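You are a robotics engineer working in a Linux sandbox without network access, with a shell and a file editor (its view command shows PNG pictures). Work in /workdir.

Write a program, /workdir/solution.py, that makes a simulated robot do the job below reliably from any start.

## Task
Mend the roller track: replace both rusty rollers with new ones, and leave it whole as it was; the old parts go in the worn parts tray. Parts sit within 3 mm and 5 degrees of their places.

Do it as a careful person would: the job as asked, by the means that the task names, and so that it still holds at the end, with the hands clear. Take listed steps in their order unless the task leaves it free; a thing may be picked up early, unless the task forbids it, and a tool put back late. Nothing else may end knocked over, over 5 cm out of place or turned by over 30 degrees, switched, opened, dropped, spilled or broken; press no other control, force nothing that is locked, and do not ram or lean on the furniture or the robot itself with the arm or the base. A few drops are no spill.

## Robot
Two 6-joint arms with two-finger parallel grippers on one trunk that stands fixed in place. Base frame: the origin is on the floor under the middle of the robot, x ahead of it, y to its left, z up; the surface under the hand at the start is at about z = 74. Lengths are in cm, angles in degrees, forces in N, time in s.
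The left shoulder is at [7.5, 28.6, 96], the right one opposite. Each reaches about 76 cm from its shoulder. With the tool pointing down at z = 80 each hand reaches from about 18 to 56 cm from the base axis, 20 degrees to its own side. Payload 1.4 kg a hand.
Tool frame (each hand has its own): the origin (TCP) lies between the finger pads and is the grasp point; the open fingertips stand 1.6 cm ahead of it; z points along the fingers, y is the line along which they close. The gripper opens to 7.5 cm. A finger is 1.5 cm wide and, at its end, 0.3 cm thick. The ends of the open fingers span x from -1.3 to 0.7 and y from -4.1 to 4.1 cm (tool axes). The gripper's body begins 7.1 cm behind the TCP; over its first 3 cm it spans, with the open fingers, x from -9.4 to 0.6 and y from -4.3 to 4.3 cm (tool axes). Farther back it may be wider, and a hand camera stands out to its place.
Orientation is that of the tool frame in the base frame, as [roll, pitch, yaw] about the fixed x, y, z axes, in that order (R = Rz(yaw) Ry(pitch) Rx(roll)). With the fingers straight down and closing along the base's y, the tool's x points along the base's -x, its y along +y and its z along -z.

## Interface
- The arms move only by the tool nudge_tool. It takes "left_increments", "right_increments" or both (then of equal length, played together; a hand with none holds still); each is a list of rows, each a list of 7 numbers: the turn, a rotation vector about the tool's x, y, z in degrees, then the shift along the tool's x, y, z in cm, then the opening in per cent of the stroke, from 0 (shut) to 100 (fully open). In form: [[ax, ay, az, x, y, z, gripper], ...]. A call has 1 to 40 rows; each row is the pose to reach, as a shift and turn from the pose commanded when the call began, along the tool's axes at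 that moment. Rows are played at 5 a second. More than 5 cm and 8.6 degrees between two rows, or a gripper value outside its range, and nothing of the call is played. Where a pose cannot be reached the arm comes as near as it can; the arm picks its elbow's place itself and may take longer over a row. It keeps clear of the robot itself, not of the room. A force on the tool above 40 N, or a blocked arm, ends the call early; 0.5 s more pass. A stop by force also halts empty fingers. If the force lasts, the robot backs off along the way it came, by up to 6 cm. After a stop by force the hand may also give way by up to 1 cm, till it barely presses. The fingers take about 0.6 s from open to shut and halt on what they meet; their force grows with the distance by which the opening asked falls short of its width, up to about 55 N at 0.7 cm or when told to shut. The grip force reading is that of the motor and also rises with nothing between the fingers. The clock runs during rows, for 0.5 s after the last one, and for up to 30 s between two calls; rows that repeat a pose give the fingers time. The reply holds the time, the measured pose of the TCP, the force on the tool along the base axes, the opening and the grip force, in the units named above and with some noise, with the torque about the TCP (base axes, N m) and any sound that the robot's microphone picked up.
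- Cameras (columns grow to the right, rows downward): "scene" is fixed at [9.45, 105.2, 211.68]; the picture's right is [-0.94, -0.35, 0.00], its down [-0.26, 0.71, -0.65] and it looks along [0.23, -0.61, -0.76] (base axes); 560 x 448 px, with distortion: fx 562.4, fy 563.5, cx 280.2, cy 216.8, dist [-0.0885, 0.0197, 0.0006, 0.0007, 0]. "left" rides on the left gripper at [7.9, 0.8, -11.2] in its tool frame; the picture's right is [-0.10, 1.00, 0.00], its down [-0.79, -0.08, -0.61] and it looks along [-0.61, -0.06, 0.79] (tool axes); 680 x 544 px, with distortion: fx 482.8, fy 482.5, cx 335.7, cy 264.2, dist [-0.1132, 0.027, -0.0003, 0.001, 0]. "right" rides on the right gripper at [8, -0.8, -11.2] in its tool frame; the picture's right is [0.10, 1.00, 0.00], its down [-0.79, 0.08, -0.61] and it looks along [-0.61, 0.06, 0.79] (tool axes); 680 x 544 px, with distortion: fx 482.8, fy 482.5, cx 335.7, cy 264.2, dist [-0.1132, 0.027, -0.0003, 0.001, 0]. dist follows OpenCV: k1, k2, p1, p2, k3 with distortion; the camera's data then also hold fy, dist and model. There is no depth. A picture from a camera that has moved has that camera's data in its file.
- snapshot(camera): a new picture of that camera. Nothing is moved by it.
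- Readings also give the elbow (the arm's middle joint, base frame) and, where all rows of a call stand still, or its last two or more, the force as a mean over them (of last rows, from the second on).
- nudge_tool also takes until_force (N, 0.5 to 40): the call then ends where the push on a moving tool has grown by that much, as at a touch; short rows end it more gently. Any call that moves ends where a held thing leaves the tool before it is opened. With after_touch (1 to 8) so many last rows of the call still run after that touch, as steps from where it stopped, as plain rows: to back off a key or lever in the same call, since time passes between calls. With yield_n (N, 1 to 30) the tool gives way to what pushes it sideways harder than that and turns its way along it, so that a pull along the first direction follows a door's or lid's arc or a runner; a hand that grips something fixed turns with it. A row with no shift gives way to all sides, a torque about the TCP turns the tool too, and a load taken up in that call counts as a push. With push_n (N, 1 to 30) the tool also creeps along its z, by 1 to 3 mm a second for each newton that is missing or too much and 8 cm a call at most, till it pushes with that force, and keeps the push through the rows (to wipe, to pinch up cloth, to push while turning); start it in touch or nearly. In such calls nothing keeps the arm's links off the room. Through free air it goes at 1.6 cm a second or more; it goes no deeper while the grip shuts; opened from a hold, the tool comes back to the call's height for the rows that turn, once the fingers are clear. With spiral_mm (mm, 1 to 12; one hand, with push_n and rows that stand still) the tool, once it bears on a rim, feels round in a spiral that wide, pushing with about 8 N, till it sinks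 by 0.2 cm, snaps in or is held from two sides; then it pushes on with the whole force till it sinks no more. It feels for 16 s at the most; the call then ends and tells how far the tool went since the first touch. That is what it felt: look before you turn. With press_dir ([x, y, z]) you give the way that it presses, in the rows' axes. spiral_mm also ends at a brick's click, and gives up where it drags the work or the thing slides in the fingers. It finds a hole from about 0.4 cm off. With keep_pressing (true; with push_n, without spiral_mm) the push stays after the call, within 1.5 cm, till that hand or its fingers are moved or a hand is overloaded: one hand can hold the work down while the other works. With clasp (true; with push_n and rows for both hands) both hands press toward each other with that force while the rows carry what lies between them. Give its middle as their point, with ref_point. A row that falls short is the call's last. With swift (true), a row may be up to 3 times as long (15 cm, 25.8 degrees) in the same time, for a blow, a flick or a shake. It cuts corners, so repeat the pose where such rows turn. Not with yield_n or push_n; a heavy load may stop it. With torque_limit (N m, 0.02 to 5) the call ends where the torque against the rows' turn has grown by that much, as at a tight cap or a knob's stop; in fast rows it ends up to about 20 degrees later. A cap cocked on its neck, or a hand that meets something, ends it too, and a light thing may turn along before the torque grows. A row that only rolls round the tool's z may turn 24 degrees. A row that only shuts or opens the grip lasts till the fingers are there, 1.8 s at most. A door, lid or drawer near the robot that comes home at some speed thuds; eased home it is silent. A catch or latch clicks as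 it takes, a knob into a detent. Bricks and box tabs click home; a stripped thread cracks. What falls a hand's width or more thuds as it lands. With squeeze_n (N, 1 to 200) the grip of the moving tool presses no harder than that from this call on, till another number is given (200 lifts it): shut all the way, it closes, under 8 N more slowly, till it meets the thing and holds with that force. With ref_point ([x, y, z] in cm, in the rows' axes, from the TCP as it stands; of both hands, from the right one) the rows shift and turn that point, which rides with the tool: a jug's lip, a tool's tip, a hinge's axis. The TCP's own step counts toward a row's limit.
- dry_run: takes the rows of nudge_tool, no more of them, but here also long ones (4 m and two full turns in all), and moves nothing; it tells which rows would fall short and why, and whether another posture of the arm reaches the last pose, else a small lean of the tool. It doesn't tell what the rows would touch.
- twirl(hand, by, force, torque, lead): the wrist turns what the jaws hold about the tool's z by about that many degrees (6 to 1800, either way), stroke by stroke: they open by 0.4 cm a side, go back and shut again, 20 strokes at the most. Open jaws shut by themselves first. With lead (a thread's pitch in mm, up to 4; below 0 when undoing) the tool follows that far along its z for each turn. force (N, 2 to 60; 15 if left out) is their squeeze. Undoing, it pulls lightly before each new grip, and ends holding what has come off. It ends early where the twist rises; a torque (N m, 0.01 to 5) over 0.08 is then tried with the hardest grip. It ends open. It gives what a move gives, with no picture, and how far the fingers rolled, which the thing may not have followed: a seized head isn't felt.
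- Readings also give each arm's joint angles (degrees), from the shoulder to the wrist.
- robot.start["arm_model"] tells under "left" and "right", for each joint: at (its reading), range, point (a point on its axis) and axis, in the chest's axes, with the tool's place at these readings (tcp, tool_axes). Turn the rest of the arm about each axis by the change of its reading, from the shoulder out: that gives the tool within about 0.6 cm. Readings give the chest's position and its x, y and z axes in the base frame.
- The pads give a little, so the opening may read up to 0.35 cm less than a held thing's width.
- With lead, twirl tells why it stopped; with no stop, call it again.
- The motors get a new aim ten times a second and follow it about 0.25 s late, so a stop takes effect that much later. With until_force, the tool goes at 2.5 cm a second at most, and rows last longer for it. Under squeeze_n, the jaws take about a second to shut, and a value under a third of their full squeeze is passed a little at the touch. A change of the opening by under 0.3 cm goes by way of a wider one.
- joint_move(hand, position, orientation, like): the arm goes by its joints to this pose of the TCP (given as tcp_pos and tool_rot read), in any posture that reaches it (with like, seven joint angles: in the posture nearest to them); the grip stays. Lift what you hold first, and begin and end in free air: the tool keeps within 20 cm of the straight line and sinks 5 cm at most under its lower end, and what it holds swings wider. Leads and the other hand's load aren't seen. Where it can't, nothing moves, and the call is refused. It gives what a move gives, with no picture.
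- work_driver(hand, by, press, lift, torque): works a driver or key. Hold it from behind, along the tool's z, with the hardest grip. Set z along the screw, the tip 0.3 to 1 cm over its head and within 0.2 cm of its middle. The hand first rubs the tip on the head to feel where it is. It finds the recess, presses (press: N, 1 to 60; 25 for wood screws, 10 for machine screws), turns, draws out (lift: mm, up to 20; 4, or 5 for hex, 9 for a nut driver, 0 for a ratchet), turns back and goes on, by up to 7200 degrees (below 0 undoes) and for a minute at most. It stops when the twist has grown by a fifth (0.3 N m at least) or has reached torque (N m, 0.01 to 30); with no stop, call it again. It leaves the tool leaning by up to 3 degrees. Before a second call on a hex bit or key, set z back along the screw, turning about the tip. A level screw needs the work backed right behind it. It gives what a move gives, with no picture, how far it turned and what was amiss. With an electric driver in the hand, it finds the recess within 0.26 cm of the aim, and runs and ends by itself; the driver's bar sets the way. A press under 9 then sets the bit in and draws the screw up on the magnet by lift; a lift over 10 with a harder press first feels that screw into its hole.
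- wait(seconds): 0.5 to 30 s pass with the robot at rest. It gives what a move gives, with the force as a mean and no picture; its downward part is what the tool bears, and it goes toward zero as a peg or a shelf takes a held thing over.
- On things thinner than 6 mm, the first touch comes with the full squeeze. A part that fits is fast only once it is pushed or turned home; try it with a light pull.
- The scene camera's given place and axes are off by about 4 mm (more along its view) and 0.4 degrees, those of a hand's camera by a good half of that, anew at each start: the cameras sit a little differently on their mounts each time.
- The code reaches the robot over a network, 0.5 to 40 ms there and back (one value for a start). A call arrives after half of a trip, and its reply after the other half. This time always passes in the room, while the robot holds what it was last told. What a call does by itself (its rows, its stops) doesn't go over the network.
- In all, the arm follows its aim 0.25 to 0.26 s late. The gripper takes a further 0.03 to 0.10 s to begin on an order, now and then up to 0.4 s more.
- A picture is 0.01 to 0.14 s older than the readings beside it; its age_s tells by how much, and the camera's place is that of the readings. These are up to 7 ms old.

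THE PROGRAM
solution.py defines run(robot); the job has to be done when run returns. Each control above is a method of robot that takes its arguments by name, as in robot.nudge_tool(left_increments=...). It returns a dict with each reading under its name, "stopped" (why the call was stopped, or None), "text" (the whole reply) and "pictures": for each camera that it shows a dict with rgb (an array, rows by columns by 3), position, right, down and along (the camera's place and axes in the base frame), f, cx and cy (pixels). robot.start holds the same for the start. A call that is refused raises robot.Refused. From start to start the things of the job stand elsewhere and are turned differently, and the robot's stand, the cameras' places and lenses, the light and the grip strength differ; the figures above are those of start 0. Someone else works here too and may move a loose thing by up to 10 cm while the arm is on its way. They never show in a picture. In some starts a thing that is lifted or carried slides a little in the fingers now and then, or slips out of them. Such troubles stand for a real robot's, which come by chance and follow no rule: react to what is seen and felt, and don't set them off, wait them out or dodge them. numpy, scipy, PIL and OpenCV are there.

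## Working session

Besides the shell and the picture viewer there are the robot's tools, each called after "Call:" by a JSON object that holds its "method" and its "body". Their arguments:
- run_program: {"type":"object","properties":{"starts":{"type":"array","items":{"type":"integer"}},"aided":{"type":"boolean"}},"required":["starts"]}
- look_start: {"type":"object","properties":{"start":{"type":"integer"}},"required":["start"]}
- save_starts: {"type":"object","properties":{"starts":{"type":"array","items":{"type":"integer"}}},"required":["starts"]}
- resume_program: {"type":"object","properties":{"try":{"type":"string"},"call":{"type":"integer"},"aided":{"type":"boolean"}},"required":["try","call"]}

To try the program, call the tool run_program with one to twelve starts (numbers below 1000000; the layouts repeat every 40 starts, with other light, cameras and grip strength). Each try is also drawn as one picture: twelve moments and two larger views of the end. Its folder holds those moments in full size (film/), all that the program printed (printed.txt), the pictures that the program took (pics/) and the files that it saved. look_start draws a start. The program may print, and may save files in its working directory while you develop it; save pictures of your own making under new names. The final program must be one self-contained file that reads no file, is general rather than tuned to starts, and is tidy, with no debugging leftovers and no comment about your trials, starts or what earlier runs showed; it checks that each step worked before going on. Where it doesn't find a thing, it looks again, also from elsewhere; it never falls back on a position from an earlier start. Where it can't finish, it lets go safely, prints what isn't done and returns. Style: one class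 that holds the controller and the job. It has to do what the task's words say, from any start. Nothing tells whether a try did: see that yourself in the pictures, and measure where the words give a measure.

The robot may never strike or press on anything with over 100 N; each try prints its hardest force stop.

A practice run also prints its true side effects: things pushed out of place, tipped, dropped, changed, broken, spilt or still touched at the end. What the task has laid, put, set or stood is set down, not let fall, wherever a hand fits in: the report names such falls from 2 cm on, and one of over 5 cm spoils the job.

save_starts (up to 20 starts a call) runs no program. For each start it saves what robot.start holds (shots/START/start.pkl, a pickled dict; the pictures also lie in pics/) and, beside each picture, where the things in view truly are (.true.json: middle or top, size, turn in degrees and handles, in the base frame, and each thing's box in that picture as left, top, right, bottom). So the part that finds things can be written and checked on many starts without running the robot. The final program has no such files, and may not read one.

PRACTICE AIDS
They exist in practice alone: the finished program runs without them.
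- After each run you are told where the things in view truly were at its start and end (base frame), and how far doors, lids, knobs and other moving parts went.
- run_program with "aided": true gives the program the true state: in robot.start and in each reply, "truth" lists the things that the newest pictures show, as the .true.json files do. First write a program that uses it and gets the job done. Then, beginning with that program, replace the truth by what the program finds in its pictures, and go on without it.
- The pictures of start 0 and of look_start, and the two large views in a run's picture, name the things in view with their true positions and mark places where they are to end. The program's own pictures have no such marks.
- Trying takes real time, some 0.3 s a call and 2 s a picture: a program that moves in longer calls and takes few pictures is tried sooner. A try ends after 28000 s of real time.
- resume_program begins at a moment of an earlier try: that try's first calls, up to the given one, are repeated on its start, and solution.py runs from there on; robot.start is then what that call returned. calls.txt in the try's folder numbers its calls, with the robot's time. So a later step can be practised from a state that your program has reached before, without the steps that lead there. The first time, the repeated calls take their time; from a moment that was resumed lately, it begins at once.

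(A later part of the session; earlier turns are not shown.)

```bash
cd /workdir/dev; wc -l p*.py; cat mk.sh; cat fault.txt; cat p3_job.py
```

```text
    51 p0_dev.py
   331 p1_013.py
   343 p1_geom.py
   339 p1_geom_015.py
   304 p1_old.py
   268 p2_013.py
   224 p2_old.py
   293 p2_vis.py
   281 p2_vis_015.py
   786 p3_009.py
   793 p3_010.py
   808 p3_011.py
   855 p3_013.py
   170 p3_core.py
   946 p3_job.py
   895 p3_job_015.py
   724 p3_old.py
  8411 total
cd /workdir/dev; cat p1_geom.py p2_vis.py p0_dev.py p3_job.py $@ > ../solution.py; python3 -c "
import sys;sys.path.insert(0,'/workdir');import solution"
R1M R2M S1M S2M T1M T2M R1M R2M S1M S2M S1M S2L
# ---------------------------------------------------------------- the robot and its job

class Trouble(Exception):
    """A step did not work; the job goes on from what is then known."""


class NotFound(Trouble):
    """A thing was looked for all over the bench in vain."""


class TrackMender:
    """Lifts the near rail off, tilts the rollers out from under the far one and in again, and refits the rail."""

    def __init__(self, robot):
        self.robot = robot
        self.reading = dict(robot.start)
        self.arms = self.left, self.right = self.make_arm('left', 1), self.make_arm('right', -1)
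        self.bench = np.zeros(GRID.shape[:2], np.float32)
        self.track = self.slots = self.worn = None
        self.loose_rail = None
        self.tray = self.lane = None
        self.spares_near = np.array([36.0, 28.0])
        self.stray = None
        self.discarded = self.troubles = 0
        self.heard = ''

    # ---- arms

    def make_arm(self, name, side):
        """An arm's state and its two models: the one that the readings follow, and the real one that pictures correct."""
        model = self.reading['arm_model'][name]
        chest = pose(self.reading['chest position'], rotation(self.reading['chest axes']))
        joints = np.flatnonzero(np.linalg.norm(model['axis'], axis=1) > 0.5)
        low, high = np.array(model['range'])[joints].T
        links = dict(low=low, high=high, at=np.array(model['at'])[joints],
                     points=apply(chest, np.array(model['point'])[joints]),
                     axes=unit(np.array(model['axis'])[joints]) @ chest[:3, :3].T,
                     home=chest @ pose(model['tcp'], rotation(model['tool_axes'])))
        arm = SimpleNamespace(name=name, side=side, joints=joints, real=SimpleNamespace(**links), **links,
                              way=np.zeros(6), bias=np.zeros(6), lift=0.0, lifted=0.0, opening=7.5,
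                              levelled=False, parked=False, load=None, view=None, blocked=[])
        arm.aim, arm.q, arm.command, read = arm.at, arm.at, arm.home, self.read_pose(arm)
        view = make_view(self.reading['pictures'][name])
        fingers = fit_gripper(view, read, side, self.width(arm))
        tool = fingers.T if fingers.support > 0.3 else read
        arm.lens, arm.real.lens = inverse(read) @ view.T, inverse(tool) @ view.T
        arm.real.home = arm.home @ inverse(read) @ tool
        return arm

    def read_pose(self, arm):
        R = Rotation.from_euler('xyz', self.reading[arm.name + '_tool_rot'], degrees=True).as_matrix()
        return pose(self.reading[arm.name + '_tcp_pos'], R)

    def width(self, arm):
        return self.reading[arm.name + '_grip_width']

    def tool_at(self, arm, q):
        return forward(arm.real, q)[0]

    def tool(self, arm):
        return self.tool_at(arm, arm.q)

    def aimed(self, arm):
        return self.tool_at(arm, arm.aim)

    def posture(self, arm, T):
        """Joint angles for a tool pose, and the degrees left to the nearest limit (below 0: out of reach)."""
        q = arm.at.copy()
        q[0] -= arm.side * (heading(apply(T, -15 * Z) - arm.points[0]) - heading(arm.points[5] - arm.points[0]))
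        roll = q[5] - arm.side * angles(self.tool_at(arm, q)[:3, :3].T @ T[:3, :3])[2]
        q[5] = np.clip((roll + 180) % 360 - 180, arm.low[5], arm.high[5])
        q, miss = solve(arm.real, T, q)
        room = (np.minimum(q - arm.low, arm.high - q) - [1, 1, 24, 1, 1, 1]).min()
        return q, room if miss < 0.05 else min(room, 0) - 10 * miss

    def lead(self, arm, q, lift):
        """The pose to command so that the joints come to q against their friction and lift with that force."""
        T, J = forward(arm, q)
        friction = np.array([0.25, 0.2 + 0.014 * apart(T[:3, 3], arm.points[0]), 0.3, 0.3, 0.3, 0.25])
        lever = T[:3, :3] @ inverse(arm.load.grip)[:3, 3] if arm.load else np.zeros(3)
        torque = lift * (np.degrees(J[2]) + np.cross(lever, Z) @ J[3:])
        return forward(arm, q + arm.bias + arm.way * friction + SOFTNESS * torque)[0]

    def play(self, arm, aims, hold):
        """Takes the joints through these angles and holds the last for some rows."""
        commands = []
        for q, lift in zip(aims, np.linspace(arm.lifted, arm.lift, len(aims) + 1)[1:]):
            arm.way, arm.aim = np.clip(arm.way + (q - arm.aim) / 0.1, -1, 1), q
            commands.append(self.lead(arm, q, lift))
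        commands = between([arm.command] + commands, 4.8, 8.2) + commands[-1:] * hold
        arm.lifted, arm.parked = arm.lift, False
        while commands:
            self.send(arm, commands[:40])
            commands = commands[40:]

    def send(self, arm, commands):
        """Plays one call's worth of commanded poses, and checks that they were followed and the load is still held."""
        steps = [inverse(arm.command) @ T for T in commands]
        rows = [np.r_[angles(T[:3, :3]), T[:3, 3], 100 * arm.opening / 7.5].tolist() for T in steps]
        try:
            reply = self.robot.nudge_tool(**{arm.name + '_increments': rows})
        except self.robot.Refused as refusal:
            arm.aim = arm.q
            raise Trouble(f'a move was refused: {refusal}') from None
        self.reading.update(reply)
        self.heard += str(reply.get('heard') or '')
        if reply.get('heard'): log('HEARD', reply['heard'], reply['t'])  # DEV
        arm.command = commands[-1]
        arm.q = solve(arm, self.read_pose(arm), np.array(reply[arm.name + '_joint angles'])[arm.joints], -9)[0]
        if reply['stopped'] or 'out of reach' in reply['text']:
            log('STOPPED', reply['t'], self.tool(arm)[:3, 3], self.track is not None and inverse(self.track)[:3] @ self.tool(arm)[:, 3], arm.load and arm.load.paint, (reply['stopped'] or reply['text'].split('can: ')[-1])[:90])  # DEV
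            arm.blocked += [] if reply['stopped'] else [self.aimed(arm)]
            arm.aim = arm.q
            arm.command = self.read_pose(arm) if reply['stopped'] else self.lead(arm, arm.aim, arm.lift)
            if reply['stopped'] or mismatch(arm.command, commands[-1], 0) > 1.5:
                raise Trouble(f'the {arm.name} arm stopped: {reply["stopped"] or "out of reach"}')
        if arm.load and self.width(arm) < arm.load.width - 0.8:
            raise Trouble(f'the {arm.name} hand has lost its part')

    def learn_lag(self, arm):
        arm.bias = np.clip(arm.bias + 0.25 * np.clip(arm.aim - arm.q, -1, 1), -2, 2)

    def move(self, arm, *poses, step=2.5, hold=2, touch=False):
        """Moves the tool through these poses. Unless it may end in touch, what it falls short by is learnt."""
        aims, q = [], arm.aim
        for T in between([self.aimed(arm), *poses], step, min(7.0, 4 * step)):
            q, miss = solve(arm.real, T, q)
            if miss > 1.5:
                raise Trouble(f'the {arm.name} hand cannot reach there')
            aims.append(q)
        self.play(arm, aims, hold)
        log('  move', arm.name[0], 't', self.reading['t'], 'at', self.tool(arm)[:3, 3], 'off', gap(poses[-1], self.tool(arm)), 'F', self.reading[arm.name + '_ft_force'], 'w', self.width(arm))  # DEV
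        if not touch:
            self.learn_lag(arm)

    def cross(self, arm, T):
        """Goes up, across and down to a tool pose by the joints, keeping what the hand holds above the bench's things."""
        ends = apply(inverse(arm.load.grip), np.outer([-1, 1], X) * arm.load.reach) if arm.load else np.zeros((1, 3))
        pace = np.array([4, 4, 4, 8, 8, 8]) * (0.85 if arm.load else 1.1)

        def raised(q):
            P = self.tool_at(arm, q)
            return solve(arm.real, shifted(P, Z * max(0, CROSSING_Z - apply(P, ends)[:, 2].min())), q)[0]

        def leg(a, b):
            return list(np.linspace(a, b, 2 + int(np.abs((b - a) / pace).max()))[1:])

        goal, room = self.posture(arm, T)
        if room < -30:
            raise Trouble(f'the {arm.name} hand cannot reach there')
        start, end = raised(arm.aim), raised(goal)
        self.play(arm, leg(arm.aim, start) + [raised(q) for q in leg(start, end)] + leg(end, goal), 2)
        log('  move', arm.name[0], 't', self.reading['t'], 'at', self.tool(arm)[:3, 3], 'off', gap(T, self.tool(arm)), 'F', self.reading[arm.name + '_ft_force'], 'w', self.width(arm))  # DEV
        self.learn_lag(arm)

    def park(self, arm):
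        if not arm.parked:
            self.cross(arm, flat(26, 42 * arm.side, BENCH_Z + 26, 180 + 25 * arm.side) @ grip_pose(0, 0, 0))
            arm.parked = True

    def travel(self, arm, T):
        self.park(self.left if arm is self.right else self.right)
        self.cross(arm, T)

    def carry(self, arm, frame, *poses, **how):
        """Moves the held part through poses that are given in that frame."""
        self.move(arm, *[frame @ P @ arm.load.grip for P in poses], **how)

    def carried(self, arm):
        """The held part's pose in the track's frame."""
        return inverse(self.track) @ self.tool(arm) @ inverse(arm.load.grip)

    def set_fingers(self, arm, opening):
        arm.opening = opening
        self.play(arm, [arm.aim], 2)

    def release(self, arm, opening):
        """Lets go of a part that is borne from below, and draws the hand up."""
        arm.load, arm.lift = None, min(arm.lift, 0.0)
        self.set_fingers(arm, opening)
        arm.lift = 0.0
        self.move(arm, shifted(self.aimed(arm), 6 * Z), step=1.5)

    # ---- looking

    def look(self, arm):
        view = make_view(self.robot.snapshot(camera=arm.name)['pictures'][arm.name])
        arm.q = solve(arm, view.T @ inverse(arm.lens), arm.q, -9)[0]
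        view.T = self.tool(arm) @ arm.real.lens
        hide_gripper(view, self.tool(arm), arm.side, self.width(arm))
        if arm.load:
            view.clear = without(view, view.free, self.held(arm))
        flush(); shown.append(view)  # DEV
        view.ctx = dict(call=len(getattr(self.robot, 'calls', [])) - 1, arm=arm.name, track=copy.deepcopy(self.track), slots=copy.copy(self.slots), rails=self.rails(), load=arm.load and (arm.load.paint, arm.load.grip.copy()), tool=self.tool(arm), by='<'.join(sys._getframe(k).f_code.co_name for k in (1, 2, 3)))  # DEV
        return view

    def look_over(self, arm, place):
        """A picture from well above a place on the bench, past the robot's deck; after trouble, from another side."""
        toward = heading(arm.points[0, :2] - place[:2]) + (0, 30, -30)[self.troubles % 3]
        target, options = np.r_[place[:2], BENCH_Z + 3], []
        nearest = np.r_[max(place[0] - 9, DECK_X), target[1:]]
        for yaw, back, pitch in product((0, 30, -30, 60, -60, 90, -90), (22, 18), (0, -10, 10, -20, 20, 30, 40)):
            T = flat(*target, toward + yaw) @ grip_pose(0, 0, pitch) @ pose((7.0, 0, -back))
            sight = (T @ arm.real.lens)[:3, 3] - nearest
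            hidden = max(0, DECK_X - 1 - nearest[0] - sight[0] * (DECK_Z - nearest[2]) / sight[2])
            if T[2, 3] > BENCH_Z + 16:
                options.append((min(self.room(arm, [T], 7.5), 8) - 2 * hidden - 0.04 * abs(yaw), T))
            if options[-1][0] >= 8 - 0.04 * abs(yaw):
                break
        arm.opening = arm.opening if arm.load else 7.5
        self.travel(arm, self.tool_at(arm, self.posture(arm, max(options, key=lambda option: option[0])[1])[0]))
        view = self.look(arm)
        if arm.levelled:
            self.note_bench(view)
        return view

    def search(self, what, spot, near, arm=None):
        """Looks at a place, then farther and farther from it, till spot(arm, view) has its thing well in view."""
        places = [(x, y) for x in (25, 38, 51) for y in range(-55, 56, 22)]
        for place in [near] + sorted(places, key=lambda p: apart(p, near)):
            for _ in range(3):
                hand = arm or (self.left if place[1] > 10 else self.right)
                T = spot(hand, self.look_over(hand, np.array(place, float)))
                log('search', what, len(shown), place, None if T is None else T[:3, 3])  # DEV
                if T is None:
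                    break
                if apart(T[:3, 3], place) < 8:
                    return T
                place = T[:2, 3]
        raise NotFound(f'{what} was not found')

    def note_bench(self, view):
        self.bench[from_above(view, view.bench, 0) > 0.6] = 1

    def held(self, arm):
        return placed(arm.load.model, self.tool(arm) @ inverse(arm.load.grip)) if arm.load else []

    def rails(self):
        return (FAR,) if self.loose_rail else (NEAR, FAR)

    def scene(self):
        return placed(track_model(self.slots, self.rails()), self.track)

    def fit_track(self, arm, view, T, doubt, reach):
        """Fits the track near T; the fit turns about the tool, because that is how the readings err."""
        about = pose(self.tool(arm)[:3, 3])
        model = placed(track_model(self.slots or slot_paints(view, T), self.rails()), inverse(about) @ T)
        lean = 1.2 if arm.levelled else 3.0
        found = fit(view, model, about, [doubt, doubt, 0.5, lean, lean, 3 * doubt], reach, self.held(arm))
        log('  track', len(shown), found.d, 'sup %.2f %d' % (found.support, found.count))  # DEV
        found.T = found.T @ inverse(about) @ T
        return found

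    def track_matches(self, view):
        layers = [(TEAL, 6.5, (17, 1.2), [(0, side * RAIL_Y) for side in self.rails()])]
        if self.slots:
            layers.append((STEEL, 5.3, (1.3, 7), [slot_pose(k)[:2, 3] for k in range(5) if self.slots[k] == STEEL]))
        return matches(view, layers, 0.12)[:4]

    def anchor(self, arm, view, seen):
        """Takes the track's seen pose as the measure of how this hand's readings err."""
        view.T, arm.levelled = self.track @ inverse(seen) @ view.T, True
        calibrate(arm.real, arm.q, view.T @ inverse(arm.real.lens))

    def see_track(self, arm):
        """A picture from nearby that shows where the hand is over the track; its joints' play may have misled it."""
        view, tool = self.look(arm), self.tool(arm)
        guesses = [tool, tool, self.aimed(arm)] + [self.tool_at(arm, arm.q + play * np.eye(6)[3]) for play in (-4, 4)]
        guesses += [shifted(tool, 1.5 * way) for way in (X, -X, Y, -Y, Z / 2, -Z / 2)]
        fits = []
        for guess, reach in zip(guesses, [32, 60] + [40] * 9):
            fits.append(self.fit_track(arm, view, tool @ inverse(guess) @ self.track, 0.8, reach))
            if fits[-1].support > 0.6:
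< truncated lines 296-657 >
...se_rail = None
        if not (latched() and self.sits(self.see_track(arm), TEAL, part.home)):
            self.loose_rail = part
            raise Trouble('the rail is not fast on its pins')

    # ---- the rollers

    def draw_out(self, arm, slot):
        """Raises the roller's near end over the bar and draws its far axle out from under the rail."""
        arm.lift = 0.8 * arm.load.weight
        self.carry(arm, self.track, slot_pose(slot, 9.05, 3.9, 6), slot_pose(slot, 8.95, 4.0, 13), step=0.45, hold=1,
                   touch=True)
        self.back_out(arm, slot)

    def back_out(self, arm, slot):
        arm.lift = arm.load.weight
        self.carry(arm, self.track, slot_pose(slot, 6.8, 4.1, 13), step=0.45, hold=1, touch=True)
        if apply(self.carried(arm), -AXLE * X)[1] > BAR_IN - 0.2:
            raise Trouble('the roller does not come free')
        self.carry(arm, self.track, slot_pose(slot, 6.8, 8, 13), step=1.2)

    def take_roller(self, slot):
        """Draws a roller out and returns it. Where the right hand falls short, the left takes it and passes it on."""
        part, goals = make_part(self.slots[slot], self.track @ slot_pose(slot), slot_pose(slot)), self.slot_goals(slot)
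        arm, (room, T, grip) = self.right, self.plan(self.right, part, goals + [self.tray_goal(self.lane)])
        if room < 0:
            room, _, other = self.plan(self.left, part, goals)
            if room > 3 and self.find_spot(self.left, part, other) is not None:
                arm, grip, part.setbacks = self.left, other, 2
        self.pick(arm, part, T, grip)
        self.slots[slot], part.slot, part.seated = None, slot, False
        self.draw_out(arm, slot)
        return part

    def fetch_spare(self):
        poses = []

        def spot(arm, view):
            poses[:] = self.loose_parts(view, STEEL, self.spares_near if self.troubles else None)
            poses.sort(key=lambda T: apart(T[:3, 3], self.spares_near))
            return poses[0] if poses else None

        first = self.search('a new roller', spot, self.spares_near)
        parts = [make_part(STEEL, T) for T in poses if apart(T[:3, 3], first[:3, 3]) < 10]
        for part in parts:
            part.hemmed = any(other.T[0, 3] > part.T[0, 3] for other in parts)
        taken = self.take_loose(parts, True)
        self.spares_near = min(parts, key=lambda part: part is taken).T[:2, 3]

    def fetch_stray(self):
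        """Picks up again the roller that was laid aside or lost; one that is nowhere to be seen is given up."""
        stray = self.stray

        def spot(arm, view):
            poses = self.loose_parts(view, stray.paint, None if stray.aside and not self.troubles else stray.T[:3, 3])
            poses = [T for T in poses if not self.in_tray(T)]
            return min(poses, key=lambda T: apart(T[:3, 3], stray.T[:3, 3]), default=None)

        try:
            stray.T = self.search('a stray roller', spot, stray.T[:2, 3])
        except NotFound:
            self.stray = None
            raise
        x, y, z = max(apply(inverse(self.track) @ stray.T, [-AXLE * X, AXLE * X]), key=lambda tip: tip[1])
        slot = round(x / SPACING) + 2
        if slot in range(5) and self.slots[slot] is None and abs(y - AXLE) < 1.3 and abs(z - AXLE_Z) < 0.9:
            self.slots[slot], self.stray = stray.paint, None
            self.take_roller(slot)
        else:
            self.take_loose([make_part(stray.paint, stray.T)], not stray.aside)

    def take_loose(self, parts, may_pass):
        """Picks up the handiest of these like rollers and returns it; a new one is meant for the rightmost empty slot.

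        If no hand can bring it to its goal, the other passes it on: by way of the bench, or else of a nearer slot.
        """
        empty = [slot for slot in range(5) if self.slots[slot] is None]
        routes = [(0, None, [self.tray_goal(self.lane)])] if parts[0].paint == RUST else [
            (0 if slot == empty[-1] else 4.5, slot, self.slot_goals(slot)) for slot in empty]
        options = []
        for part, (cost, slot, goals) in product(parts, routes + [(2.5, routes[-1][1], [])] * may_pass):
            arm, (room, T, grip) = self.best_hand(part, goals)
            options.append((min(room, 5) - cost + 0.02 * T[0, 3], part, slot, not goals, arm, T, grip))
            log('option', part.T[:2, 3], cost, slot, arm.name, round(room, 1))  # DEV
        for worth, part, slot, passing, arm, T, grip in sorted(options, key=lambda option: -option[0]):
            if not passing or self.find_spot(arm, part, grip) is not None:
                break
        nearer = [k for k in self.worn if k < (slot or 0) and self.slots[k] == STEEL]
        if worth < 0.5 and nearer and not self.stray:
            self.take_roller(nearer[0]).slot = slot
            return None
        part.slot, part.setbacks = slot, 2 * passing
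        self.pick(arm, part, T, grip)
        self.stray = None
        self.lift(arm, 5)
        return part

    def insert(self, arm):
        """Feels the far axle into its slot under the rail, swaying it from side to side, and lowers the near end."""
        part, slot = arm.load, arm.load.slot

        def tips():
            off = apply(self.see_both(arm), [-AXLE * X, AXLE * X]) - [(slot - 2) * SPACING, 0, 0]
            log('  tips', off.ravel())  # DEV
            return off

        self.travel(arm, self.track @ slot_pose(slot, 6.8, 9.5, 13) @ part.grip)
        for z in (4.2, 4.35, 4.05, 4.5, 4.2):
            self.see_both(arm)
            if not 2 < lean_of(part.grip) < 47:
                raise Trouble('the roller has turned in the fingers')
            self.carry(arm, self.track, slot_pose(slot, 6.5, z + 0.5, 13), step=1.0)
            tips()
            sway = [slot_pose(slot, 7.45 + k / 30, z, 13) @ flat(0, 0, 0, 2.4 * np.sin(k * np.pi / 4)) for k in range(33)]
            self.carry(arm, self.track, *sway, slot_pose(slot, 8.9, z, 13), step=0.4, touch=True)
            if tips()[0, 1] > 8.3:
                arm.lift = 0.0
                self.carry(arm, self.track, slot_pose(slot, 9.1, 3.95, 12), slot_pose(slot, 9.15, 3.9, 6),
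                           slot_pose(slot, 9.15), step=0.4, touch=True)
                if np.abs(tips()[:, 2] - AXLE_Z).max() < 0.45:
                    break
                self.draw_out(arm, slot)
            else:
                self.back_out(arm, slot)
        else:
            raise Trouble('the roller does not go into its slot')
        part.T, self.stray = self.track @ slot_pose(slot), part
        self.release(arm, part.width + 1.8)
        if not self.sits(self.see_track(arm), part.paint, slot_pose(slot)):
            raise Trouble('the roller does not sit in its slot')
        self.slots[slot], self.stray = part.paint, None

    def in_tray(self, T):
        ends = apply(T, [-BODY * X, BODY * X])
        return within(ends, self.tray, TRAY_HALF).all() and ends[:, 2].max() < BENCH_Z + TRAY_RIM + 0.5

    def tray_goal(self, lane):
        return self.tray @ pose((0, lane, TRAY_FLOOR + RADIUS))

    def spot_tray(self, arm, view):
        T = tray_pose(view, self.tray)
        if T is not None:
            self.tray, arm.view = facing(T, arm.points[0] - T[:3, 3]), view
        return T

    def find_tray(self):
        """A picture of the whole tray from above."""
        self.search('the tray', self.spot_tray, (42, -40) if self.tray is None else self.tray[:2, 3], self.right)
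        return self.right.view

    def check_tray(self):
        """Counts the rollers in the tray by the rust that it shows, and notes the middle of its widest free strip."""
        view = self.find_tray()
        rust = (from_above(view, view.label == RUST, 3.0) > 0.5) & within(GRID, self.tray, TRAY_HALF - 0.5)
        self.discarded, self.lane = round(rust.sum() * CELL ** 2 / (4 * RADIUS * BODY)), 3.8
        log('rust in tray', rust.sum() * CELL ** 2, self.discarded)  # DEV
        if self.discarded + self.slots.count(RUST) < len(self.worn):
            self.stray = self.stray or make_part(RUST, self.tray)
        elif self.stray and self.stray.paint == RUST:
            self.stray = None
        if self.discarded:
            low, high = np.percentile(apply(inverse(self.tray), GRID[rust])[:, 1], [3, 97])
            self.lane = np.clip((high + TRAY_HALF[1] if low + high < 0 else low - TRAY_HALF[1]) / 2, -5, 5)

    def hover_over_tray(self, arm, lane):
        """Brings the held roller over its lane, and tells whether the tray is still there."""
        self.travel(arm, shifted(self.tray_goal(lane), 7.5 * Z) @ arm.load.grip)
        view = self.look(arm)
        self.see_load(arm, view)
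        seen = tray_pose(view, self.tray)
        if seen is None or not within(seen[:3, 3], self.tray, (4.5, 2.6)):
            return False
        self.tray = self.tray @ pose(apply(inverse(self.tray), seen[:3, 3]) * Y)
        return True

    def discard(self, arm):
        part, lane = arm.load, self.lane
        if not self.hover_over_tray(arm, lane):
            self.find_tray()
            self.hover_over_tray(arm, lane)
        goal = self.tray_goal(lane)
        self.carry(arm, goal, pose(6 * Z), hold=0, touch=True)
        if self.set_down(arm, goal)[2, 3] > goal[2, 3] + 1.8:
            self.lift(arm, 7)
            self.lane = -lane
            raise Trouble('the roller met something in the tray')
        self.release(arm, part.width + 1.0)
        self.lane = None

    # ---- the job

    def survey(self):
        """Finds the track and its rusty rollers; the scene camera tells its heading better than a hand's does."""
        slots = slot_paints(self.find_track(self.right), self.track)
        for slot in range(5):
            if slots[slot] is None:
                view = self.look_over(self.right, (self.track @ slot_pose(slot))[:3, 3])
                slots[slot] = slot_paints(view, self.track)[slot]
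        if None in slots:
            raise Trouble('not all rollers of the track can be made out')
        self.slots, self.worn = slots, [slot for slot, paint in enumerate(slots) if paint == RUST]
        view = self.find_track(self.right)
        seen, from_afar = self.track, self.overview()[1]
        if from_afar is not None:
            self.track = flat(*seen[:3, 3], heading(from_afar[:3, 0]))
            self.anchor(self.right, view, seen)
            self.bench[:] = 0
            self.note_bench(view)
        log('slots', self.slots)  # DEV

    def inspect(self):
        """The flaws that a last look at the track shows, and a second look from over the doubtful part bears out."""
        seats = [(f'roller {slot + 1}', STEEL, slot_pose(slot)) for slot in range(5)]
        seats += [(f'the {name} rail', TEAL, rail_pose(side)) for name, side in (('near', NEAR), ('far', FAR))]
        view, flaws = self.find_track(self.right), []
        for name, paint, seat in seats:
            if not self.sits(view, paint, seat):
                self.look_over(self.right, (self.track @ seat)[:3, 3])
                if not self.sits(self.see_track(self.right), paint, seat):
                    flaws.append(name + ' does not sit in its place')
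        return flaws

    def next_step(self):
        """Does what the state of things calls for; False when nothing is left to do."""
        if self.slots is None:
            self.survey()
            return True
        arm = next((arm for arm in self.arms if arm.load), None)
        mended = self.slots == [STEEL] * 5
        lost = [hand for hand in ([arm] if arm else self.arms) if not hand.levelled]
        if lost:
            self.find_track(lost[0])
        elif arm and (arm.load.setbacks > 1 or arm.load.paint == TEAL and not mended):
            self.lay_aside(arm)
        elif arm:
            {TEAL: self.seat_rail, RUST: self.discard, STEEL: self.insert}[arm.load.paint](arm)
        elif self.lane is None:
            self.check_tray()
        elif self.stray:
            self.fetch_stray()
        elif self.loose_rail and (mended or not self.loose_rail.aside):
            self.fetch_rail()
        elif not mended and not self.loose_rail:
            self.take_rail()
        elif RUST in self.slots:
            self.take_roller(self.slots.index(RUST))
        elif None in self.slots:
            self.fetch_spare()
        else:
            return False
        return True

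    def recover(self):
        """Notes a part that has left the fingers, and brings empty hands up."""
        for arm in self.arms:
            part = arm.load
            if part and self.width(arm) < part.width - 0.8:
                part.T = self.tool(arm) @ inverse(part.grip)
                arm.load, arm.lift = None, 0.0
                self.stray = self.stray if part.paint == TEAL else part
                self.lane = None if part.paint == RUST else self.lane
            elif part:
                part.setbacks += 1
            if not arm.load and self.tool(arm)[2, 3] < CROSSING_Z - 1:
                self.set_fingers(arm, min(7.5, self.width(arm) + 1.5))
                self.move(arm, above(self.aimed(arm), 6), step=1.5)

    def attempt(self, step, *args):
        """What the step returns, or the trouble that ended it."""
        try:
            return step(*args)
        except Trouble as trouble:
            print('Trouble:', trouble)
            log('TROUBLE', trouble)  # DEV
            self.troubles += 1
            if step != self.recover:
                self.attempt(self.recover)
            return trouble

    def undone(self):
        if self.slots is None:
            return ['the track was not made out']
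        names = {RUST: 'still holds a rusty roller', None: 'is empty'}
        left = [f'slot {slot + 1} {names[paint]}' for slot, paint in enumerate(self.slots) if paint != STEEL]
        left += ['not every rusty roller is in the tray'] * (self.discarded < len(self.worn))
        return left + ['the near rail is off'] * (self.loose_rail is not None)

    def mend(self):
        for _ in range(MOST_STEPS):
            if self.troubles >= MOST_TROUBLES or not self.attempt(self.next_step):
                break
        for arm in self.arms:
            for step in (self.lay_aside, self.put_back, self.put_back):
                if arm.load:
                    self.attempt(step, arm)
        flaws = self.undone() or self.attempt(self.inspect)
        for arm in self.arms:
            self.attempt(self.park, arm)
        if isinstance(flaws, Trouble):
            flaws = ['the last look at the track failed']
        print('Not done: ' + '; '.join(flaws) if flaws else 'The track is mended and the rusty rollers are in the tray.')
        print('END', self.reading['t'], len(shown), self.troubles)  # DEV


def run(robot):
    robot = Recorder(robot)  # DEV
    try:  # DEV
        mender = TrackMender(robot); robot.arm_fault(mender); mender.mend()  # DEV
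    finally:  # DEV
        robot.save()  # DEV
    return  # DEV
    TrackMender(robot).mend()
```

```bash
cd /workdir/dev; sed -n 290,660p p3_job.py
```

```text
            if found.count < 400:
                return level
            self.track = level
        self.anchor(arm, view, found.T)
        self.note_bench(view)
        arm.view = view
        return self.track

    def find_track(self, arm):
        """A picture of the whole track from above."""
        arm.view = None
        self.search('the track', self.spot_track, (42, -6) if self.track is None else self.track[:2, 3], arm)
        if arm.view is None:
            raise Trouble('the track cannot be made out')
        return arm.view

    def fit_part(self, view, part, doubt, tries):
        """The fit of a loose part near the pose that it is thought to have."""
        rail = part.paint == TEAL
        spread = np.array([doubt, doubt, 0.6 * doubt, 3 if rail else 0.01, 3 * doubt, 3 * doubt])
        found = best_fit(view, part.model, part.T, spread, self.scene(), 0.93, tries)
        log('  part', len(shown), found.T[:3, 3], gap(part.T, found.T), 'sup %.2f %d' % (found.support, found.count), found.sigma)  # DEV
        return found

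    def guesses(self, view, paint, fallen_at):
        """Rough poses at which a loose part of that kind may lie. Near where one has fallen, also high and aslant ones."""
        low, slant, half = (1.2, 1.2, (17, 1.1)) if paint == TEAL else (2.6, 2.5, (7, 1.0 if paint == STEEL else 1.8))

        def lying(height, *rises):
            found = matches(view, [(paint, height + 0.8, half, [(0, 0)])], 0.3)
            return [tilted(view, shifted(T, height * Z), rise) for T, rise in product(found, rises)]

        if fallen_at is None:
            return lying(low, 0)
        odd = [self.track @ slot_pose(slot, *lie) @ flat(0, 0, 0, twist) for slot in range(5) for *lie, twist in FALLEN
               if paint != TEAL and self.slots[slot] is None]
        odd += lying(7.0, 0) + lying(4.3, slant, -slant)
        return lying(low, 0) + [T for T in odd if apart(T[:3, 3], fallen_at) < 16]

    def loose_parts(self, view, paint, fallen_at):
        """The poses of the loose parts of that kind in view."""
        seats = [slot_pose(slot) for slot, there in enumerate(self.slots) if there == paint] + [rail_pose(FAR)]
        part, showing, fits, out = make_part(paint, None), material(view, paint), [], []

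        def seated(T):
            offsets = [np.abs(apply(inverse(self.track @ seat), T[:3, 3])) for seat in seats]
            return (np.array(offsets) < (part.reach, 2, 2)).all(1).any()

        def solid(found):
            """Away from the track, a printed sheet may pass for steel."""
            return paint != STEEL or gleams(view, found.T) or (
                found.support > 0.8 and within(found.T[:3, 3], self.track, (15, 6)))

        for part.T in self.guesses(view, paint, fallen_at):
            fits.append(self.fit_part(view, part, 1.3, 4))
            if 0.45 < fits[-1].support < 0.8 and fits[-1].count > 50:
                part.T = fits[-1].T
                fits[-1] = max(fits[-1], self.fit_part(view, part, 0.7, 24), key=merit)
        for found in sorted(fits, key=merit, reverse=True):
            if (found.support > part.proof and found.count > 60 and found.sigma[:3].max() < 0.5
                    and -1 < found.T[2, 3] - BENCH_Z < 11 and abs(found.T[2, 0]) < 0.55
                    and cover(view, showing, found.T) > 0.4 and solid(found)):
                showing = without(view, showing, placed(part.model, found.T))
                out += [] if seated(found.T) else [found.T]
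        return out

    def see_load(self, arm, view):
        """Measures how the part lies in the fingers, in which it may have slid."""
        part = arm.load
        spread = np.array([0.6, 0.05, 0.3, 1.0 if part.paint == TEAL else 0.01, 3.5, 0.4])
        found = best_fit(view, part.model, self.tool(arm) @ inverse(part.grip), spread, self.scene(), 0.67, 40)
        log('  load', len(shown), inverse(found.T)[:3] @ self.tool(arm)[:, 3], np.degrees(np.arcsin((inverse(found.T) @ self.tool(arm))[2, 0])).round(1), 'sup %.2f %d' % (found.support, found.count), found.sigma)  # DEV
        if found.support > 0.5 and found.count > 25:
            part.grip = inverse(found.T) @ self.tool(arm)

    def see_both(self, arm):
        self.see_load(arm, self.see_track(arm))
        return self.carried(arm)

    def sits(self, view, paint, seat):
        """Whether the picture shows such a part sitting at this pose in the track."""
        part = make_part(paint, self.track @ seat)
        found = self.fit_part(view, part, 0.4, 4)
        ends = np.outer([-1, 1], X) * (PIN_X if paint == TEAL else AXLE)
        off = apply(inverse(part.T) @ found.T, ends) - ends
        log('  sits', off.ravel())  # DEV
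        return found.support > 0.55 and np.abs(off).max() < 0.6

    # ---- taking hold

    def headroom(self, T, opening):
        """How far the hand stays from the bench, the track and the robot's body at this tool pose."""
        bulk = apply(T, [[x, y, z] for x, z in ((10, -10), (11.3, -12), (0.8, -6.4), (-9.4, -7.1)) for y in (-3, 3)])
        over_track = 0 if self.track is None else within(bulk, self.track, (18, 11))
        half = opening / 2
        side = np.array([[0, half + 0.3, 1], [0, half + 1.2, -2.5], [0, half + 2.3, -6], [9.1, 0, -11.9],
                         [-5.9, 3.8, -4.1], [-7.1, 5.7, -7.5], [-1.3, 5.8, -9]])
        x, y, z = apply(T, np.vstack([side, side * [1, -1, 1]])).T
        deck = np.hypot(np.maximum(x - DECK_X, 0), z - DECK_Z) - 1
        shoulder = np.maximum(np.hypot(x - 6, np.abs(y) - 30) - SHOULDER_RADIUS, z - SHOULDER_Z)
        return min((bulk[:, 2] - BENCH_Z - 7 * over_track).min(), deck.min() + 0.3, shoulder.min())

    def room(self, arm, tools, opening, rise=0):
        """How much the hand has to spare, in degrees of a joint, at these tool poses and up to rise above the first."""
        way = [above(tools[0], up) for up in np.arange(0, rise, 1.5)] + [above(tools[0], rise)]
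        if any(mismatch(T, blocked, 0.3) < 2 for T in way + tools for blocked in arm.blocked):
            return -5
        return min([self.posture(arm, T)[1] for T in way[-1:] * (rise > 0) + tools]
                   + [6 * self.headroom(T, opening) for T in way + tools])

    def plan(self, arm, part, goals):
        """The best way for this hand to hold a part so as to reach it and its goals: (merit, part's pose, grip).

        A loose roller that lies close to the robot's deck is taken from the side, if no other is in the way.
        """
        rail, options = part.paint == TEAL, []
        ways = [np.eye(4)] + [HALF_TURN] * (rail or not part.seated)
        rolls = (0,) if rail or part.seated or part.hemmed or part.T[0, 3] > DECK_X + 10 else (0, 33, -33)
        for way, roll in product(ways, rolls):
            T = part.T @ way @ pose(R=turn(X, roll))
            for k, grip in enumerate(RAIL_GRIPS if rail else SIDE_GRIPS if roll else ROLLER_GRIPS):
                stops = [P @ grip_pose(*grip) for P in [T] + [G @ way if rail else G for G in goals]]
                room = self.room(arm, stops, self.span(part, T), 8)
                options.append((min(room, 4 + room / 3, 8) - 0.6 * k - 0.04 * abs(roll), T, grip_pose(*grip)))
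                if room > 12:
                    break
        return max(options, key=lambda option: option[0])

    def span(self, part, T):
        """How wide the fingers open for a part at this pose; less wide when they come from the side."""
        return part.width + 2.3 - 1.6 * abs(T[2, 1])

    def slot_goals(self, slot):
        way = [slot_pose(slot, tilt=tilt) for tilt in (0, 4, 8, 13)] + [slot_pose(slot, 6.5, z, 13) for z in (4, 6, 8.5, 11)]
        return [self.track @ P for P in way]

    def locate(self, arm, part):
        if part.seated:
            self.see_track(arm)
            return
        found = self.fit_part(self.look(arm), part, 1.0, 24)
        if found.support < part.proof + 0.1 or found.count < 30:
            raise Trouble('the part is not where it was')
        part.T = found.T

    def pick(self, arm, part, T, grip):
        log('PICK', arm.name, part.paint, T[:3, 3], heading(T[:3, 0]), grip[:3, 3], np.degrees(np.arcsin(grip[2, 0])))  # DEV
        if T[:3, 0] @ part.T[:3, 0] < 0:
            part.home = part.home @ HALF_TURN
        part.T, arm.opening = T, self.span(part, T)
        self.travel(arm, above(part.T @ grip, 7.5))
        self.locate(arm, part)
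        for _ in range(3):
            self.move(arm, above(part.T @ grip, 3.6))
            self.locate(arm, part)
            if apart(above(part.T @ grip, 3.6)[:3, 3], self.tool(arm)[:3, 3]) < 0.7:
                break
        self.move(arm, part.T @ grip, step=1.0, touch=True)
        if self.tool(arm)[2, 3] - (part.T @ grip)[2, 3] > 1.2:
            raise Trouble('the fingers met something on their way down')
        self.set_fingers(arm, 0)
        if abs(self.width(arm) - part.width) > 0.35:
            raise Trouble('the fingers did not close on the part')
        held = inverse(part.T) @ self.tool(arm)
        part.grip = grip_pose(held[0, 3], held[2, 3], lean_of(held))
        arm.load, part.aside = part, False

    def lift(self, arm, height):
        arm.lift = arm.load.weight
        free = shifted(self.aimed(arm), 1.2 * Z)
        self.move(arm, free, above(free, height - 1.2), step=0.8)

    # ---- the rail

    def overview(self):
        """The scene camera's picture, and the track's pose in it."""
        view = make_view(self.robot.snapshot(camera='scene')['pictures']['scene'])
        spread = np.array([2, 2, 0.4, 0.4, 0.4, 4])
        found = best_fit(view, track_model(self.slots, self.rails()), self.track, spread, (), 0.45, 5)
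        log('  scene', gap(self.track, found.T), 'sup %.2f %d' % (found.support, found.count))  # DEV
        return view, found.T if found.support > 0.3 else None

    def map_bench(self):
        """Notes the clear bench that the scene camera shows, once its picture is lined up with the track."""
        view, seen = self.overview()
        if seen is not None:
            view.T = self.track @ inverse(seen) @ view.T
            self.note_bench(view)

    def free_spot(self, arm, part, grip, most=np.inf):
        """The handiest pose, if it costs no more than most, at which the hand can lay a part on clear bench.

        The rail is to lie near its seat, a roller where it cannot roll to the bench's edge and the right hand reaches it.
        """
        rail = part.paint == TEAL
        room = self.bench * ~within(GRID, self.track, (18.5, 11.9))
        if self.tray is not None:
            room *= ~within(GRID, self.tray, TRAY_HALF + 1.5)
        if self.loose_rail and not rail:
            room *= ~within(GRID, self.loose_rail.T, RAIL_HALF[:2] + 0.5)
        wish = self.track @ rail_pose() if rail else flat(34, 5, BENCH_Z, 0)
        detour = np.abs(apply(inverse(wish), GRID)) @ [0.6, 0.3, 0] + 0.3 * np.maximum(GRID[..., 1] - wish[1, 3], 0)
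        for hand in (arm, arm if rail else self.right):
            detour[np.linalg.norm(GRID[..., :2] - hand.points[0, :2], axis=2) > (55 if rail else 62)] = np.inf
        options = []
        for twist in range(-90, 90, 10):
            yaw = heading(wish[:3, 0]) + twist
            footprint, fingers, around = (share(room, stamp(yaw, half)) for half in (
                ((17.8, 1.9), (7, 3.2), (9, 4.5)) if rail else ((9.8, 3.0), (4.5, 5.4), (9, 7))))
            cost = np.where(footprint > 0.99, detour + 0.1 * abs(twist) + 150 * (1 - fingers) + 30 * (1 - around), np.inf)
            options += [(cost[i, j], yaw, *GRID[i, j]) for i, j in np.argwhere(cost < most)]
        tried = []
        for _, yaw, x, y, z in sorted(options):
            if len(tried) < 150 and (not tried or (np.abs(np.subtract(tried, (x, y, yaw))) @ [1, 1, 0.15]).min() > 3.5):
                tried.append((x, y, yaw))
                for T in (flat(x, y, z + (RAIL_HALF[2] if rail else RADIUS), yaw + half) for half in (0, 180)):
                    if self.room(arm, [T @ grip], part.width + 1.4, 10) > 4 and (
                            rail or arm is self.right or self.plan(self.right, make_part(part.paint, T), [])[0] > 3):
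                        log('  spot', _, T[:3, 3], heading(T[:3, 0]), inverse(self.track)[:2] @ T[:, 3])  # DEV
                        return T
        return None

    def find_spot(self, arm, part, grip):
        """Looks around the track till a good place to lay the part is known; at last any place will do, or None."""
        self.map_bench()
        places = ((0, -16), (0, 16), (-22, -12), (22, -16)) if part.paint == TEAL else ((-22, -16), (-24, 0), (0, -18))
        for k, (x, y) in enumerate(places):
            T = self.free_spot(arm, part, grip, 14 + 4 * k)
            if T is not None:
                return T
            self.look_over(arm, apply(self.track, (x, y, 0)))
        return self.free_spot(arm, part, grip)

    def take_rail(self):
        part = make_part(TEAL, self.track @ rail_pose(), rail_pose())
        arm, (_, T, grip) = self.best_hand(part, [])
        if self.find_spot(arm, part, grip) is None:
            raise Trouble('there is no room to lay the rail down')
        self.pick(arm, part, T, grip)
        self.loose_rail, part.seated = part, False
        self.lift(arm, 4)

    def best_hand(self, part, goals):
        """The right hand if it has room enough, else the one that has more, with its plan."""
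        best = None
        for arm in (self.right, self.left):
            plan = self.plan(arm, part, goals)
            if best is None or plan[0] > best[1][0] + 1.5:
                best = arm, plan
            if plan[0] > 3:
                break
        return best

    def set_down(self, arm, T):
        """Lowers the held part to this pose and lets what is under it take its weight; returns its pose then."""
        self.carry(arm, T, pose(1.0 * Z), step=1.5, hold=0, touch=True)
        arm.lift = 0.0
        self.carry(arm, T, pose(-0.4 * Z), step=0.35, touch=True)
        strain = np.clip(self.tool(arm)[2, 3] - self.aimed(arm)[2, 3], 0, 1)
        self.move(arm, shifted(self.aimed(arm), 0.7 * strain * Z), hold=1, touch=True)
        return self.tool(arm) @ inverse(arm.load.grip)

    def lay_aside(self, arm):
        """Lays the held part where a look from just above shows clear bench; if it hangs askew, the bench rights it."""
        part, seen = arm.load, None
        for _ in range(5):
            grip = grip_pose(part.grip[0, 3], part.grip[2, 3], np.clip(lean_of(part.grip), -3, 40))
            T = self.free_spot(arm, part, grip)
            T = self.find_spot(arm, part, grip) if T is None else T
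            if T is None:
                raise Trouble('there is no room to lay a part down')
            if seen is not None and mismatch(seen, T, 0.15) < 2.1:
                break
            self.travel(arm, shifted(T, 9 * Z) @ grip)
            view, seen = self.look(arm), T
            self.see_load(arm, view)
            self.bench[from_above(view, np.isin(view.label, (WOOD, RED, RUST)), 2) > 0.5] = 0
        else:
            raise Trouble('the bench is not clear where it seemed to be')
        part.grip = grip
        log('LAY', inverse(self.track)[:3] @ T[:, 3], heading(T[:3, 0]) - heading(self.track[:3, 0]))  # DEV
        self.carry(arm, T, pose(7 * Z), hold=0, touch=True)
        part.T, part.aside, part.setbacks = self.set_down(arm, T), True, 0
        self.stray = self.stray if part.paint == TEAL else part
        self.release(arm, part.width + 1.4)

    def put_back(self, arm):
        """Lowers the held part over where it was taken from till something bears it, and lets go."""
        part = arm.load
        self.travel(arm, shifted(part.T, 8 * Z) @ part.grip)
        while self.tool(arm)[2, 3] - self.aimed(arm)[2, 3] < 0.9 and self.aimed(arm)[2, 3] > BENCH_Z + 1:
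            self.move(arm, shifted(self.aimed(arm), -0.7 * Z), touch=True)
        self.release(arm, part.width + 1.4)

    def fetch_rail(self):
        part = self.loose_rail

        def spot(arm, view):
            poses = self.loose_parts(view, TEAL, None if part.aside and not self.troubles else part.T[:3, 3])
            return min(poses, key=lambda T: apart(T[:3, 3], part.T[:3, 3]), default=None)

        part.T = facing(self.search('the rail', spot, part.T[:2, 3]), part.T[:3, 0])
        arm, (_, T, grip) = self.best_hand(part, [self.track @ shifted(part.home, up * Z) for up in (0, 6)])
        self.pick(arm, part, T, grip)
        self.lift(arm, 4)

    def seat_rail(self, arm):
        """Lowers the rail onto its two pins and presses it till it snaps home."""
        part = arm.load
        seat = self.track @ part.home
        holes = np.outer([-PIN_X, PIN_X], X)

        def latched():
            return 'snap' in self.heard.split('pop')[-1]

        def height():
            off = apply(inverse(seat) @ self.track @ self.carried(arm), holes) - holes
            log('  holes', off.ravel())  # DEV
            return off[:, 2].max()

        self.travel(arm, seat @ pose(5.5 * Z) @ part.grip)
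        for x, y in ((0, 0), (0, 0), (0.15, 0), (-0.15, 0), (0, 0.15), (0, -0.15)):
            aim, self.heard = seat @ pose((x, y, 0)), ''
            self.see_both(arm)
            self.carry(arm, aim, pose(3.0 * Z), step=1.0)
            self.see_both(arm)
            height()  # DEV
            self.carry(arm, aim, pose(0.9 * Z), step=0.5, hold=0, touch=True)
            arm.lift = 0.0
            self.carry(arm, aim, pose(0.4 * Z), step=0.2, touch=True)
            if height() < 1.0:
                for press in (4, 8, 12, 16):
                    if not latched():
                        arm.lift = -press
                        self.carry(arm, seat, pose(0.2 * Z), pose(), step=0.2, touch=True)
                        height()  # DEV
                if latched() or self.sits(self.see_track(arm), TEAL, part.home):
                    break
            arm.lift = part.weight
            self.carry(arm, seat, pose(1.5 * Z), pose(4.5 * Z), step=0.8)
        else:
            raise Trouble('the rail does not go onto its pins')
        arm.lift, part.T = -3.0, seat
        self.carry(arm, seat, pose(), hold=0, touch=True)
        self.release(arm, part.width + 2.0)
        self.loose_rail = None
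        if not (latched() and self.sits(self.see_track(arm), TEAL, part.home)):
            self.loose_rail = part
            raise Trouble('the rail is not fast on its pins')

    # ---- the rollers

    def draw_out(self, arm, slot):
        """Raises the roller's near end over the bar and draws its far axle out from under the rail."""
        arm.lift = 0.8 * arm.load.weight
        self.carry(arm, self.track, slot_pose(slot, 9.05, 3.9, 6), slot_pose(slot, 8.95, 4.0, 13), step=0.45, hold=1,
                   touch=True)
        self.back_out(arm, slot)

    def back_out(self, arm, slot):
        arm.lift = arm.load.weight
        self.carry(arm, self.track, slot_pose(slot, 6.8, 4.1, 13), step=0.45, hold=1, touch=True)
        if apply(self.carried(arm), -AXLE * X)[1] > BAR_IN - 0.2:
            raise Trouble('the roller does not come free')
        self.carry(arm, self.track, slot_pose(slot, 6.8, 8, 13), step=1.2)

    def take_roller(self, slot):
        """Draws a roller out and returns it. Where the right hand falls short, the left takes it and passes it on."""
        part, goals = make_part(self.slots[slot], self.track @ slot_pose(slot), slot_pose(slot)), self.slot_goals(slot)
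        arm, (room, T, grip) = self.right, self.plan(self.right, part, goals + [self.tray_goal(self.lane)])
        if room < 0:
```

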